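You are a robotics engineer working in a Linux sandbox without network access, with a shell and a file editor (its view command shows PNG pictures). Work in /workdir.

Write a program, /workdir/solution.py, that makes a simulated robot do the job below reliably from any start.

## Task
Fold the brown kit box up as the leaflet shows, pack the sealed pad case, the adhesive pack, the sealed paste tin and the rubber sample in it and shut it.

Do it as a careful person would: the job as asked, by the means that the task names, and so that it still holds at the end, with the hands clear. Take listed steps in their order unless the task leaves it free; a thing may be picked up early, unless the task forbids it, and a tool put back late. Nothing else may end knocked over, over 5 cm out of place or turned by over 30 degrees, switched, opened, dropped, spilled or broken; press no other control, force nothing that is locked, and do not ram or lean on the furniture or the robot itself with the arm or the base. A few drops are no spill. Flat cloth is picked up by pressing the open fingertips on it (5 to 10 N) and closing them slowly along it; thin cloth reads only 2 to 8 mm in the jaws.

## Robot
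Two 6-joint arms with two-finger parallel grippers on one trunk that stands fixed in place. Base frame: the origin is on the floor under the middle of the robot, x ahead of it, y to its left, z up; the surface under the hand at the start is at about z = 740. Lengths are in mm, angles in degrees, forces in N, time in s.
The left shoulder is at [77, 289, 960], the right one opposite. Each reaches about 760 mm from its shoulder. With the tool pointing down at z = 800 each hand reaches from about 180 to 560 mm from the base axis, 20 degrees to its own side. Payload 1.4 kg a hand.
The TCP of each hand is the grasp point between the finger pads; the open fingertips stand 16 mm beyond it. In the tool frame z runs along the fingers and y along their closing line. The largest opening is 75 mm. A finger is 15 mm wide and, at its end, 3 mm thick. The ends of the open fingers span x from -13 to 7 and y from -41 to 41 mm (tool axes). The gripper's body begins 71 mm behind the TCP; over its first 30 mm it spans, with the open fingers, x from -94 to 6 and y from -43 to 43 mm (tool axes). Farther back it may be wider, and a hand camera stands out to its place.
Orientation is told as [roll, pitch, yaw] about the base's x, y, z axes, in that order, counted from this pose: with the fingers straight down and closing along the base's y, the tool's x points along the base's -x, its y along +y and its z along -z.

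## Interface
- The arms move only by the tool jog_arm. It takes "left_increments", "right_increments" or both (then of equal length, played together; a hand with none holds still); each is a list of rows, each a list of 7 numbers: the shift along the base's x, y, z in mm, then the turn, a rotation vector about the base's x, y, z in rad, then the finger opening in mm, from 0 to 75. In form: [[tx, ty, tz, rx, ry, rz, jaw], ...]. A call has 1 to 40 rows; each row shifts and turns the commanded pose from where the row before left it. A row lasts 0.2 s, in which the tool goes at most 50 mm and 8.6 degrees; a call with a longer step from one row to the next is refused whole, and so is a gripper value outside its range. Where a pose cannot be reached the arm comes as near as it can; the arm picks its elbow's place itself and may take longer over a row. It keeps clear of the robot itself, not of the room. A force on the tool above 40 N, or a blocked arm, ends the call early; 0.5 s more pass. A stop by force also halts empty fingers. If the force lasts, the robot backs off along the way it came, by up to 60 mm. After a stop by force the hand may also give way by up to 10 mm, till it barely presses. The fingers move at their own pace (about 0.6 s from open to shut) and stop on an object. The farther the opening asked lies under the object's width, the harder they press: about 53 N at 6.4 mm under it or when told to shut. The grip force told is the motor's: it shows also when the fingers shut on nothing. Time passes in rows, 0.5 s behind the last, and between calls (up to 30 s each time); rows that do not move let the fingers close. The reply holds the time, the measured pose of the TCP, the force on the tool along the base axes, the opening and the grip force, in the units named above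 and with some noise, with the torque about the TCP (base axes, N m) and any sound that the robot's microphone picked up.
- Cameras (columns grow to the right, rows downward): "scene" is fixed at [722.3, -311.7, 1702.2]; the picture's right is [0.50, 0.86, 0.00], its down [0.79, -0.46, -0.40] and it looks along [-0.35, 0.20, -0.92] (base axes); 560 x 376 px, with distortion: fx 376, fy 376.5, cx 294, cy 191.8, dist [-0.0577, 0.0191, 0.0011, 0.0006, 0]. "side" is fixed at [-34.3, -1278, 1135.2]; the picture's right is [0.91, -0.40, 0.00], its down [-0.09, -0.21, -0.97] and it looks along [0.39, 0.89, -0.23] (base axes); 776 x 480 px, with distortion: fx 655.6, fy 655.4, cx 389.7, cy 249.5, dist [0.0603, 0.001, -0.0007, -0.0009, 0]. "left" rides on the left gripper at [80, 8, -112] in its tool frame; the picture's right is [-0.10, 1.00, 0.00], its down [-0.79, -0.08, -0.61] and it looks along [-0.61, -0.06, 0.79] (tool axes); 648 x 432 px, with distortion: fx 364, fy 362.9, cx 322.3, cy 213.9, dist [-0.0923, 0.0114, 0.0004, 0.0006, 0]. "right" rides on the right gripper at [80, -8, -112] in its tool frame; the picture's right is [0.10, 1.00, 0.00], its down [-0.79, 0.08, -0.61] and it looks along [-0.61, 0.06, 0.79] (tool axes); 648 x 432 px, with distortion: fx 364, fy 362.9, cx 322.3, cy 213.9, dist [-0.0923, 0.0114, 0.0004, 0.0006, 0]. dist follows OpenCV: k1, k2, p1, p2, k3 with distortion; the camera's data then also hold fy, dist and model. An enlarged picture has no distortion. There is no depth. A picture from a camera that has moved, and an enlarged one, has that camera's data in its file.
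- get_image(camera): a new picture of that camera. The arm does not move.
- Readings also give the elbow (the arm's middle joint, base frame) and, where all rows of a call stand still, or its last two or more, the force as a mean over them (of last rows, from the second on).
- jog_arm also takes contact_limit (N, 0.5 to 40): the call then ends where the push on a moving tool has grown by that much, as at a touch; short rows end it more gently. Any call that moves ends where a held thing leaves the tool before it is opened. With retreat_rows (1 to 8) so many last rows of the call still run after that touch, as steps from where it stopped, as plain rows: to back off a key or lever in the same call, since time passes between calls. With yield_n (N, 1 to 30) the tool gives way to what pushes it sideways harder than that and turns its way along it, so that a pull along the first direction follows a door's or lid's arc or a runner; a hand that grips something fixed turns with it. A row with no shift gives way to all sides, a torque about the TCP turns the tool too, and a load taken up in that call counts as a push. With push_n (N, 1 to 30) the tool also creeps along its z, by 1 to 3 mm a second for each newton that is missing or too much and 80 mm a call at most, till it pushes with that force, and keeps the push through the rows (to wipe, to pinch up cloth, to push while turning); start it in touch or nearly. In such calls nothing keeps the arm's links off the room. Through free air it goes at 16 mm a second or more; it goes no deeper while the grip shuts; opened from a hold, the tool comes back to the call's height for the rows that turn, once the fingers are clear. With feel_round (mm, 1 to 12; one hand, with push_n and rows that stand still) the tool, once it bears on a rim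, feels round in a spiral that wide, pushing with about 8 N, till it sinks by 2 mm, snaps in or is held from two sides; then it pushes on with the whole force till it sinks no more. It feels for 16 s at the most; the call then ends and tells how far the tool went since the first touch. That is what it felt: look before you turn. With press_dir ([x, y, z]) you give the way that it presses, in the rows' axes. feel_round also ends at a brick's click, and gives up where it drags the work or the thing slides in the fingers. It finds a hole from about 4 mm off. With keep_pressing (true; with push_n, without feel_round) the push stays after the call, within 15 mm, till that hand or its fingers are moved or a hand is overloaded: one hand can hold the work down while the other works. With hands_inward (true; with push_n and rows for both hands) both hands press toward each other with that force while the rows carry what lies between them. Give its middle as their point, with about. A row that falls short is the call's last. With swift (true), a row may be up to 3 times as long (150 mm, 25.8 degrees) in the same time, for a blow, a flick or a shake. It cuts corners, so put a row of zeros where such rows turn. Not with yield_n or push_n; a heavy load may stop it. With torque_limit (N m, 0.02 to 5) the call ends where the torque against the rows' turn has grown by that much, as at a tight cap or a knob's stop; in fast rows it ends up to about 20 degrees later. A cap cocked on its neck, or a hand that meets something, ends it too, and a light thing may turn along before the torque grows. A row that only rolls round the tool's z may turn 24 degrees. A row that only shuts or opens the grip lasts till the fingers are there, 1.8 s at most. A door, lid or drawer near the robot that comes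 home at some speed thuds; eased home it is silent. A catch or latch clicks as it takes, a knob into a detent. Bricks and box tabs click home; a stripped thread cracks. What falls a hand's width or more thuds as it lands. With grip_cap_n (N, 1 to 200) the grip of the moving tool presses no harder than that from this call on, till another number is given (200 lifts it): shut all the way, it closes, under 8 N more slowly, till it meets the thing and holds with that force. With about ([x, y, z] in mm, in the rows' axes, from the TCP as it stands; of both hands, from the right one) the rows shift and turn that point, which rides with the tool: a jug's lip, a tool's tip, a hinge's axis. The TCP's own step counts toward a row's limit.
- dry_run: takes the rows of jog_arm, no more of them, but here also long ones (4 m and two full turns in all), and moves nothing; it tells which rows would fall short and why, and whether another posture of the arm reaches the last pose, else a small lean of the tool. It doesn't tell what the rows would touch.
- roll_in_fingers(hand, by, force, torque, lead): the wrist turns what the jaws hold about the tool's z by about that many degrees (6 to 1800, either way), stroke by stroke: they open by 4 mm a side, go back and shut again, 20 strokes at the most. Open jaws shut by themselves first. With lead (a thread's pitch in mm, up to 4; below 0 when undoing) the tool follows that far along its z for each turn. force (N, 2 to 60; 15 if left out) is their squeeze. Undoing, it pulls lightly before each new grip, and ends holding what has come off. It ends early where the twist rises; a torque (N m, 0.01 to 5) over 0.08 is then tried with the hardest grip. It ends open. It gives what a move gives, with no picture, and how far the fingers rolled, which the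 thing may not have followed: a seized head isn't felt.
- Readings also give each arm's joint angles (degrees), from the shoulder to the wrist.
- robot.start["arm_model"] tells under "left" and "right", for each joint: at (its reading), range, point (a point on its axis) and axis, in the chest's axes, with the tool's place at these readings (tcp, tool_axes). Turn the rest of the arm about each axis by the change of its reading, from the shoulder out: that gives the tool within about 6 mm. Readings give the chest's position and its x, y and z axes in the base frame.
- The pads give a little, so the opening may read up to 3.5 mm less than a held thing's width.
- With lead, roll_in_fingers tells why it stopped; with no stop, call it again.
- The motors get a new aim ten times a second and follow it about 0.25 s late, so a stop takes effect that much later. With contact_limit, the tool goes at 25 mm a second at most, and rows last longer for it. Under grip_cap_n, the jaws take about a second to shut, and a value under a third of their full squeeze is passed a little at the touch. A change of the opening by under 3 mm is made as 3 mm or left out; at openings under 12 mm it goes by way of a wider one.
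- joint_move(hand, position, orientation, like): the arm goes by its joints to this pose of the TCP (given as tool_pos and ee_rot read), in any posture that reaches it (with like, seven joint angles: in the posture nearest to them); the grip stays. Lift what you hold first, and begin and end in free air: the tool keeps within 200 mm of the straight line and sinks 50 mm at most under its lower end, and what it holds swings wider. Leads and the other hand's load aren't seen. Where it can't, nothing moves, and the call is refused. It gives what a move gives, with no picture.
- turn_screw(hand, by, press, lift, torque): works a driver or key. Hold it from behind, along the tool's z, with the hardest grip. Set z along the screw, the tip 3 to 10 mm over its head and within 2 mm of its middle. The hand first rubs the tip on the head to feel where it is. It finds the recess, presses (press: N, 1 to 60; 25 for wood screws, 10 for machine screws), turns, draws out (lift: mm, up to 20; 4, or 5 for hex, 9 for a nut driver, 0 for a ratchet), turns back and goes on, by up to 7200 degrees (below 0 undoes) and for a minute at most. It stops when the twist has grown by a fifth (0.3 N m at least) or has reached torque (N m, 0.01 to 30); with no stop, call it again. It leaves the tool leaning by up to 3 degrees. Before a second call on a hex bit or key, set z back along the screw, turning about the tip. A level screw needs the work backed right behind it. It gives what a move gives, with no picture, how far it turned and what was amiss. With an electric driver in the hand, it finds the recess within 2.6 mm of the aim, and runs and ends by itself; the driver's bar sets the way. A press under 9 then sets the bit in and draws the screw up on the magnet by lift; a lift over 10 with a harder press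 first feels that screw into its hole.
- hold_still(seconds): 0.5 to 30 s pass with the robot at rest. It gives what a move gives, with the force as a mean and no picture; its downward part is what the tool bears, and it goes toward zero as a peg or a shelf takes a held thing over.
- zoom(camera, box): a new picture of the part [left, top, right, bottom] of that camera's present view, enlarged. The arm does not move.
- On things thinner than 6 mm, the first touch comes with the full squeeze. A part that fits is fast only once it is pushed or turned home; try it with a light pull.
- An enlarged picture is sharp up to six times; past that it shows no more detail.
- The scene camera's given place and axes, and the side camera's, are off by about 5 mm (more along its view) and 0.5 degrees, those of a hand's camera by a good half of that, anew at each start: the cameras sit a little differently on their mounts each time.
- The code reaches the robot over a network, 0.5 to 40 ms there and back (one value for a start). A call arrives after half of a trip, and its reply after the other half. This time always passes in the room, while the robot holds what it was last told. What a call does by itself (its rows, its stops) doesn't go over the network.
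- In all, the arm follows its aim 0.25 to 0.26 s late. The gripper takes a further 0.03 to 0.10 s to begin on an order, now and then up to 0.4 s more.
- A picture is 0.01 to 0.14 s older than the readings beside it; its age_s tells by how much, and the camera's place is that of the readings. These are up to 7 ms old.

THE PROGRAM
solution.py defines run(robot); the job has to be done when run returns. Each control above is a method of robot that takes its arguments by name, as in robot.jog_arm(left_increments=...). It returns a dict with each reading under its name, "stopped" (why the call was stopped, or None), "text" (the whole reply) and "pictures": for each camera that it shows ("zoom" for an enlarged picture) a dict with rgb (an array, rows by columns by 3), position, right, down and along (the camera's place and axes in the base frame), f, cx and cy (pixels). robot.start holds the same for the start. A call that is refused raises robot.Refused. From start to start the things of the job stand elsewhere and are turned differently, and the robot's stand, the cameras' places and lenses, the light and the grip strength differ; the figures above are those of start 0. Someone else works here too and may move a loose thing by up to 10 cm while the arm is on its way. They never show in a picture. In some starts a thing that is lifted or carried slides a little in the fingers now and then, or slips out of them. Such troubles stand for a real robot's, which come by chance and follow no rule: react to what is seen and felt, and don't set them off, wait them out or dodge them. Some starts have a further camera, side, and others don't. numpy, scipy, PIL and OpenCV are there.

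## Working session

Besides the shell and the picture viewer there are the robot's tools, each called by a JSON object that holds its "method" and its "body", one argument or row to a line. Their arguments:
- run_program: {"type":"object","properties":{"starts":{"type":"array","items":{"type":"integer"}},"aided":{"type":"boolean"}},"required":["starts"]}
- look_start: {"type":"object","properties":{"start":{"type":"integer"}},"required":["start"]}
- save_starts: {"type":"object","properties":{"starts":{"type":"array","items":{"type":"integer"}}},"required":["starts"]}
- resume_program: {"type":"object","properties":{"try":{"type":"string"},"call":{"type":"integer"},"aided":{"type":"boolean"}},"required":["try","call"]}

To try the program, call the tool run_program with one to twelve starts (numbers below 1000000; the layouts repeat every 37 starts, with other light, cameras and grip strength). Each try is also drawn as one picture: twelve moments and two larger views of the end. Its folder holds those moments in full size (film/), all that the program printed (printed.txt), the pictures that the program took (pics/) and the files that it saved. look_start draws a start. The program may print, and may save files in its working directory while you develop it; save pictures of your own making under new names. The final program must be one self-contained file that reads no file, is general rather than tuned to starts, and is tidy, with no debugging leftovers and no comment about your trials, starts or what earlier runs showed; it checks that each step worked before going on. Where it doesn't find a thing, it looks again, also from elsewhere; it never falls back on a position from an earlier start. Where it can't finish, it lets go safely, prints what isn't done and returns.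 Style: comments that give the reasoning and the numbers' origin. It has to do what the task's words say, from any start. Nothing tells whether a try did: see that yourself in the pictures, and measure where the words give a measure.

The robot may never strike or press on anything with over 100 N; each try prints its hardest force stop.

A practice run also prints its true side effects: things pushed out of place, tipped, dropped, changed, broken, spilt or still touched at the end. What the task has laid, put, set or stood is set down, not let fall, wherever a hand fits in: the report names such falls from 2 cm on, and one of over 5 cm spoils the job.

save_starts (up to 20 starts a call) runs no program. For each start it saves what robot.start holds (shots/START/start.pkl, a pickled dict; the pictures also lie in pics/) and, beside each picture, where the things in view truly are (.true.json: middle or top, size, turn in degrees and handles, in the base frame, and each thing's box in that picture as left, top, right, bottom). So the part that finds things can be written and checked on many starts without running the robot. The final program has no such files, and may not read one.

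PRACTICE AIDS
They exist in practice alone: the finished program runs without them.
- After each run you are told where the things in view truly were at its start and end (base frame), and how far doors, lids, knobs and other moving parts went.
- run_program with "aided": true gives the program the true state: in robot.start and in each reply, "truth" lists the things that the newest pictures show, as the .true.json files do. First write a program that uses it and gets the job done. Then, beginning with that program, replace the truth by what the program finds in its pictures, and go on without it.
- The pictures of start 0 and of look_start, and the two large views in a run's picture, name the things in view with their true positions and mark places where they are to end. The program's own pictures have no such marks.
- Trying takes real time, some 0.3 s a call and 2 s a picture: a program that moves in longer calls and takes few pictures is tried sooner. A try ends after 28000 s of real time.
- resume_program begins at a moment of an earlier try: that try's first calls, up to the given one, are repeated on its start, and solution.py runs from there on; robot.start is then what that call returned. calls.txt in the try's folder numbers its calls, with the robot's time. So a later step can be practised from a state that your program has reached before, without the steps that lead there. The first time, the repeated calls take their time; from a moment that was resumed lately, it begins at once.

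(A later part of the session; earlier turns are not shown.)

```bash
cd /workdir; wc -l src/*.py dev/*.py | tail -60; cat b2.sh
```

```text
    21 dev/e11.py
    24 dev/e12.py
    25 dev/e2.py
    28 dev/e3.py
     8 dev/e4.py
    22 dev/e5.py
    22 dev/e6.py
    19 dev/e7.py
    18 dev/e8.py
    23 dev/e9.py
     4 dev/ed.py
    71 dev/est.py
    36 dev/f1.py
    88 dev/front_wedge.py
     7 dev/furn.py
    14 dev/g1.py
    32 dev/g2.py
    25 dev/g3.py
    12 dev/g4.py
    33 dev/h1.py
    47 dev/h2.py
    25 dev/h3.py
    14 dev/kin.py
    49 dev/lib0.py
    11 dev/mont.py
    46 dev/off.py
    14 dev/ortho.py
    11 dev/tl.py
    96 dev/vis.py
    22 dev/x1.py
    60 dev/x10.py
    45 dev/x11.py
    65 dev/x12.py
    85 dev/x13.py
    16 dev/x2.py
    17 dev/x3.py
    19 dev/x4.py
    20 dev/x5.py
    18 dev/x6.py
    20 dev/x7.py
    21 dev/x8.py
    21 dev/x9.py
     8 dev/y1.py
     6 dev/y2.py
    12 dev/y3.py
     6 dev/y4.py
    14 dev/y5.py
    15 dev/y6.py
    13 dev/y7.py
    21 dev/y8.py
    28 dev/z1.py
    22 dev/z2.py
    17 dev/z3.py
    14 dev/z4.py
    21 dev/z5.py
    34 dev/z6.py
    37 dev/z7.py
    22 dev/z8.py
    19 dev/zz.py
  4206 total
# b2.sh exp [run ckname]
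cd /workdir; cat src/[0-9]*.py dev/dbg2.py dev/$1.py > solution.py
if [ -n "$2" ]; then python3 -c "
import zlib,base64,glob;print('CK=%r'%base64.b64encode(zlib.compress(open(sorted(glob.glob('runs/$2*'))[0]+'/ck_$3.pkl','rb').read())).decode())" >> solution.py; else echo "CK=None" >> solution.py; fi
python3 -c "import ast;ast.parse(open('solution.py').read())"
run067: LATCHED (stays 90/69/111 with no hands) with deep wedge r=17, 16N push -> hand drops to z~4, then jaws to 11
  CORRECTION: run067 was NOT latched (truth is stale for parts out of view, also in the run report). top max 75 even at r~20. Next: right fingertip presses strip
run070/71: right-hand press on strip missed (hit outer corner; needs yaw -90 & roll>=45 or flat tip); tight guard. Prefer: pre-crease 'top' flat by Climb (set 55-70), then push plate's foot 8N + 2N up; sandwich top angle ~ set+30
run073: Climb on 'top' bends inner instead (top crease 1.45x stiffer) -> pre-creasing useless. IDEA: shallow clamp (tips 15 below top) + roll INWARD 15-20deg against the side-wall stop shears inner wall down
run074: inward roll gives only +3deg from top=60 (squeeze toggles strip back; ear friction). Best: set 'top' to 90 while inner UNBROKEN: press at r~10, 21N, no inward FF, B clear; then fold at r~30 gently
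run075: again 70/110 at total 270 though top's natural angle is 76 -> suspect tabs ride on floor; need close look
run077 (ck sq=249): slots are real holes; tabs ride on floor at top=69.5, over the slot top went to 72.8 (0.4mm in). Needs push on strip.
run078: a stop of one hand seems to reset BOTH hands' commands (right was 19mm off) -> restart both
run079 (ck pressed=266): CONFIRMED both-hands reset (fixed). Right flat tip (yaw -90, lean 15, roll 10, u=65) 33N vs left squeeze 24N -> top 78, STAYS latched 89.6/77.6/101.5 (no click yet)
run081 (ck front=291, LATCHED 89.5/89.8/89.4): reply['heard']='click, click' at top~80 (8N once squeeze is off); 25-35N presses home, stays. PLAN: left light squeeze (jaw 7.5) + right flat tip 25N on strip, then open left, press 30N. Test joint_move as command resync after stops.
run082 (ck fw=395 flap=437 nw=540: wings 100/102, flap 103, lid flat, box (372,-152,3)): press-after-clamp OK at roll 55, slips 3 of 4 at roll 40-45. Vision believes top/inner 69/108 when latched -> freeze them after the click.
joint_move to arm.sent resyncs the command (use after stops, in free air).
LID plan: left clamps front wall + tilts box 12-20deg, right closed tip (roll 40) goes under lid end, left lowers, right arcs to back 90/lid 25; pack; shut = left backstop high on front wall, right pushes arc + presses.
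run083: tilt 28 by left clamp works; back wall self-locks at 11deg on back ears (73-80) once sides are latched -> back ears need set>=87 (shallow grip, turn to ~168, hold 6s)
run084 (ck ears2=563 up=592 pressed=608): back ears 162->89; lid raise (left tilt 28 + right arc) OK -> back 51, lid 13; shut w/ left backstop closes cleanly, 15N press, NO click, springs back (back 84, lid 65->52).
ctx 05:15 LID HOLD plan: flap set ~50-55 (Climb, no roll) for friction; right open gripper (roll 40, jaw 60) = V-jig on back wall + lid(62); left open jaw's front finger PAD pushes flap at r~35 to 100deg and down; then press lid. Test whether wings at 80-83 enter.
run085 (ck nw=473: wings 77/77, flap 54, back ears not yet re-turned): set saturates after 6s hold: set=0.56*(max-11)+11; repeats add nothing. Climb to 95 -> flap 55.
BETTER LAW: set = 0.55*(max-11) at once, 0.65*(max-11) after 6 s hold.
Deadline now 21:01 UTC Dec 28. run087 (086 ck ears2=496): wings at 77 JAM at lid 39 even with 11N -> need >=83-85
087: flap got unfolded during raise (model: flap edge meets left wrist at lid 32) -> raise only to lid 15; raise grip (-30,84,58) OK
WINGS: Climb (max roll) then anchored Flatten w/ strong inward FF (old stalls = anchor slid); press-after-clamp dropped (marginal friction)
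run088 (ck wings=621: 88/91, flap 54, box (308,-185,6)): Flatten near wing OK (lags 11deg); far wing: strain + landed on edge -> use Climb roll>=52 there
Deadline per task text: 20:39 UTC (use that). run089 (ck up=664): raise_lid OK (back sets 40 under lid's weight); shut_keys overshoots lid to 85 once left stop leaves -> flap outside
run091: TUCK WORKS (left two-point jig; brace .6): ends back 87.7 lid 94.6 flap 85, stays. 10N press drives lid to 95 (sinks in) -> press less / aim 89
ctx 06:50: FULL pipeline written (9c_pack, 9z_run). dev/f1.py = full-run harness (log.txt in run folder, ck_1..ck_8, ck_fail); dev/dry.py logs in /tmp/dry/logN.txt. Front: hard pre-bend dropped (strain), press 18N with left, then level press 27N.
```

```bash
cd /workdir; cat src/9_front.py
```

```text
# ---------------------------------------------------------------- the front wall, with two hands

def hold_keys(box, *grip):
    """Shut on a side wall, keeping it upright and pressing it on the bench."""
    keys = wall_keys(box, *grip)
    origin, axis = box.crease(grip[0])
    keys[-1] = keys[-1]._replace(R=turn(-2 * axis) @ keys[-1].R)
    return keys + [keys[-1]._replace(wrench=wrench_at(-12 * UP, box.crease(grip[0])[0] - keys[-1].p), folds={grip[0]: 90})]


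def plan_hold(room, box, floor, work, touch):
    """The best way for the right hand to hold the box while the left one goes through `work`."""
    def margin_of(grip, need):
        keys = hold_keys(box, *grip)
        margin = min(box.crease(grip[0])[0][0] - room.bench.edge - 6, room.margin('right', keys, [grip[0]], need, room.parked('left'), box))
        if margin < need:
            return margin
        return min(margin, room.margin('left', work, touch, need, room.arms['right'].shape(keys[-1]), box))

    return best([(abs(grip[1]) / 25 + abs(grip[3]) / 10, grip)
                 for grip in product(('near', 'far'), (0, 30, -30), (1, -1), (0, 20, -20, 35, -35))], margin_of, floor)


FRONT_PARTS = 'front', 'top', 'inner', 'near front ear', 'far front ear'


def front_keys(box, along, flip, lean, tilt):
    """The inner fingertip goes under the lifted edge of the inner wall and carries it round. The front wall
    has the longer lever and rises first. Then
    the other finger comes behind the front wall, and the two roll the inner wall over the ears and squeeze it flat."""
    u, v = box.axes[:, 0], box.axes[:, 1]
    start = [box.angles[name] for name in FRONT_PARTS[:3]]

    def key(front, top, inner, radius, roll, gap, force, outward=0., inward=0., off=0.):
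        folds = {'front': front, 'top': top, 'inner': inner}
        R, t = box.folded(folds).frames()['inner']
        tip = t + R @ [along, PANELS['inner'].pivot[1] + radius, -off]
        turned = turn(-roll * u) @ turn(lean * v)
        y, z = turned @ v, -turned @ UP
        gap = (88 - box.local(tip)[1]) / cos(roll) if gap is None else gap
        return Key(tip + gap / 2 * y, np.stack([flip * cross(y, z), flip * y, z], 1), gap,
                   wrench_at(R @ [0, outward, force], -gap / 2 * y) + wrench_at(-inward * v, gap / 2 * y), folds)

    def level(out, height, push=0.):
        return key(*start, 0, tilt, 0, 0)._replace(p=box.point(along, out, height), wrench=wrench_at(push * (UP - v)))

    if sum(start) < 130:
        (_, foot, under), (_, edge, high) = (box.local(key(*start, radius, tilt, 0, 0).p) for radius in (7, 50))
        edge, under = max(edge, foot + 10), max(under, 9)
        low = np.clip(high - 9, 4, under)
        keys = [level(edge + 45, 65), level(edge + 14, low + 2), level(edge - 4, low), level(foot + 2, under, 2)]
        #       front top inner radius roll gap force outward inward off
        rows = [(12, 30, 4, 10, tilt, 0, 3.2, .5, .5, 2), (30, 28, 2, 10, tilt, 0, 4.5, .5, 0, 2),
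                (55, 28, 2, 10, tilt, 0, 4, .3, 0, 2), (85, 28, 2, 10, tilt, 15, 3.5, 0, 0, 1),
                (88, 34, 5, 30, 33, 50, 3, 1.5), (89, 52, 12, 30, 28, 47, 5), (89, 72, 22, 30, 15, None, 7.5, 0, 1)]
        keys += [key(*row) for row in rows if row[0] > start[0] + 5 and sum(row[:3]) > sum(start)]
    else:    # rolled over already, and sprung back
        keys = [key(*start, 30, 20, 70, 0, 0, 0, off) for off in (40, 3)] + [key(89, *start[1:], 30, 12, None, 1, 0, 3)]
    keys += [key(89, *row) for row in ((78, 60, 30, 0, None, 6, 3, 6), (78, 85, 30, 0, None, 6, 3, 8), (78, 101, 30, 0, None, 6, 3, 9))]
    shut = keys[-1]._replace(jaw=6, wrench=wrench_at(-1 * v - 10 * UP))
    free = Key(shut.p, shut.R, 35, folds=shut.folds)
    return keys + [shut, free, free._replace(p=free.p + 60 * UP)]


def strip_keys(box, along, lean, roll, spin, force):
    """The flat of the shut fingertips on the strip between the two creases. The tabs stand in their slots'
    mouths; they click home at about 12 N, and 26 N levels the strip."""
    R, p = box.axes @ turn(roll * EX) @ turn(lean * EY) @ tool(spin), box.point(along, 79.5, 57.5)
    return [Key(p - 40 * R[:, 2], R, 0), Key(p + 6 * UP, R, 0)] + [Key(p, R, 0, wrench_at(-push * UP)) for push in (3, force)]


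def plan_press(room, box, hand, places, force, other):
    def margin_of(press, need):
        return min(box.point(press[0], 83, 0)[0] - room.bench.edge - 10,
                   room.margin(hand, strip_keys(box, *press), FRONT_PARTS + ('near', 'far'), need, other, box))

    return best([(abs(lean) / 10 + abs(roll - 5) / 10, (along, lean, roll, spin, force))
                 for along, lean, roll, spin in product(places, (0, 10, 20, -10), (0, 10, 20), (-90, 90))], margin_of)


def plan_front(room, box, floor, name):
    def left_margin(grip, need):
        work = front_keys(box, *grip)
        margin = min(box.point(grip[0], 83, 0)[0] - room.bench.edge - 6, room.margin('left', work, FRONT_PARTS, need, room.parked('right'), box))
        if margin < need:
            return margin
        press, first = plan_press(room, box.folded(work[-3].folds), 'right', (60, 74), 18, room.arms['left'].shape(work[-3]))
        pin, second = plan_hold(room, box, -np.inf, work, FRONT_PARTS) if press else (None, -np.inf)
        others[grip] = pin, press
        return min(margin, 3 + min(first, second))

    others = {}
    grip, score = best([(abs(along + 30) / 20 + abs(lean + 15) / 8, (along, 1, lean, 42))
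                        for along, lean in product((-30, -45, -58), (-5, -15, -28))], left_margin, floor)
    return grip and (grip, *others[grip]), score


def press_strip(rig, hand, press):
    rig.travel(hand, strip_keys(rig.room.box, *press)[0], 1)
    rig.look(hand)
    keys = strip_keys(rig.room.box, *press)
    rig.move(hand, keys[1:2], 6, rest=1)
    rig.settle(hand)
    rig.move(hand, keys[2:], 4, rest=3)
    return keys[2::-1]


def roll_front(rig, grip, pin, press):
    """The right hand holds a side wall upright, as a stop for the front wall, while the left one rolls the
    inner wall over. Then the left one keeps it there while the right one presses the tabs home."""
    room, left, clicks = rig.room, rig.arms['left'], rig.clicks
    if arrive(rig, 'right', hold_keys(room.box, *pin)[0]):
        hold = hold_keys(room.box, *pin)
        try:
            rig.move('right', hold[1:2])
            rig.move('right', hold[2:4], 4, rest=3)
            if not 1 < rig.arms['right'].gap < 5:
                raise Stopped('the side wall was not caught')
            rig.move('right', hold[4:])
            rig.belief.folded(pin[0], 89, 2)
            rig.belief.moved(3)
            rig.believe()
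            rig.travel('left', front_keys(room.box, *grip)[0], 1)
            rig.look('left')
            keys = front_keys(room.box, *grip)
            for name, angle in zip(FRONT_PARTS, (45, 45, 45, 88, 88)):
                rig.belief.folded(name, angle, 3 if 'ear' in name else 20)
            for key in keys[1:-2]:
                rig.insist('left', key, 6, rest=2)
                if rig.arms['right'].adrift and not rig.arms['right'].wrench.any():
                    rig.move('right', hold[4:])
            if not 7 < left.gap < 12:
                raise Stopped('the inner wall did not go down')
            rig.move('right', hold[3:4])
            rig.move('right', hold[1:2], 6, rest=1)
            rig.move('right', hold[:1])
            for name, angle in zip(FRONT_PARTS + ('near', 'far'), (90, 72, 108, 89, 89, 88.5, 88.5)):
                rig.belief.folded(name, angle, 1.5)
            rig.belief.moved(6)
            rig.believe()
            back = press_strip(rig, 'right', press)
            for jaw in (9.5, 13, 35):
                rig.insist('left', Key(*left.key()[:2], jaw), rest=3)
            rig.move('right', back, 8)
            rig.move('left', keys[-1:])
        except Stopped as stop:
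            print(stop)
            rig.escape('left')
            rig.escape('right')
        if rig.clicks == clicks:
            for name, angle in zip(FRONT_PARTS[:3], (50, 48, 55)):
                rig.belief.folded(name, angle, 18)
            for name in ('near', 'far'):
                rig.belief.folded(name, 84, 4)
        rig.belief.moved(8)
        rig.believe()
    rig.park('right')
    inspect(rig, 'left', 'front', sure=3)


def fold_front(rig):
    """The front wall stays upright only if the tabs are in their slots."""
    room = rig.room
    for _ in range(4):
        if room.box.angles['front'] > 84:
            rig.belief.locked(*FRONT_PARTS, 'near', 'far')
            rig.believe()
            rig.park('left')
            press = plan_press(room, room.box, 'right', (0, -35, -65), 27, room.parked('left'))[0]
            if press:
                with suppress(Stopped):
                    rig.move('right', press_strip(rig, 'right', press), 8)
                rig.escape('right')
                rig.belief.moved(5)
            return
        roll_front(rig, *make_room(rig, plan_front, 'front wall'))
    raise Trouble('the tabs do not catch in their slots')
```

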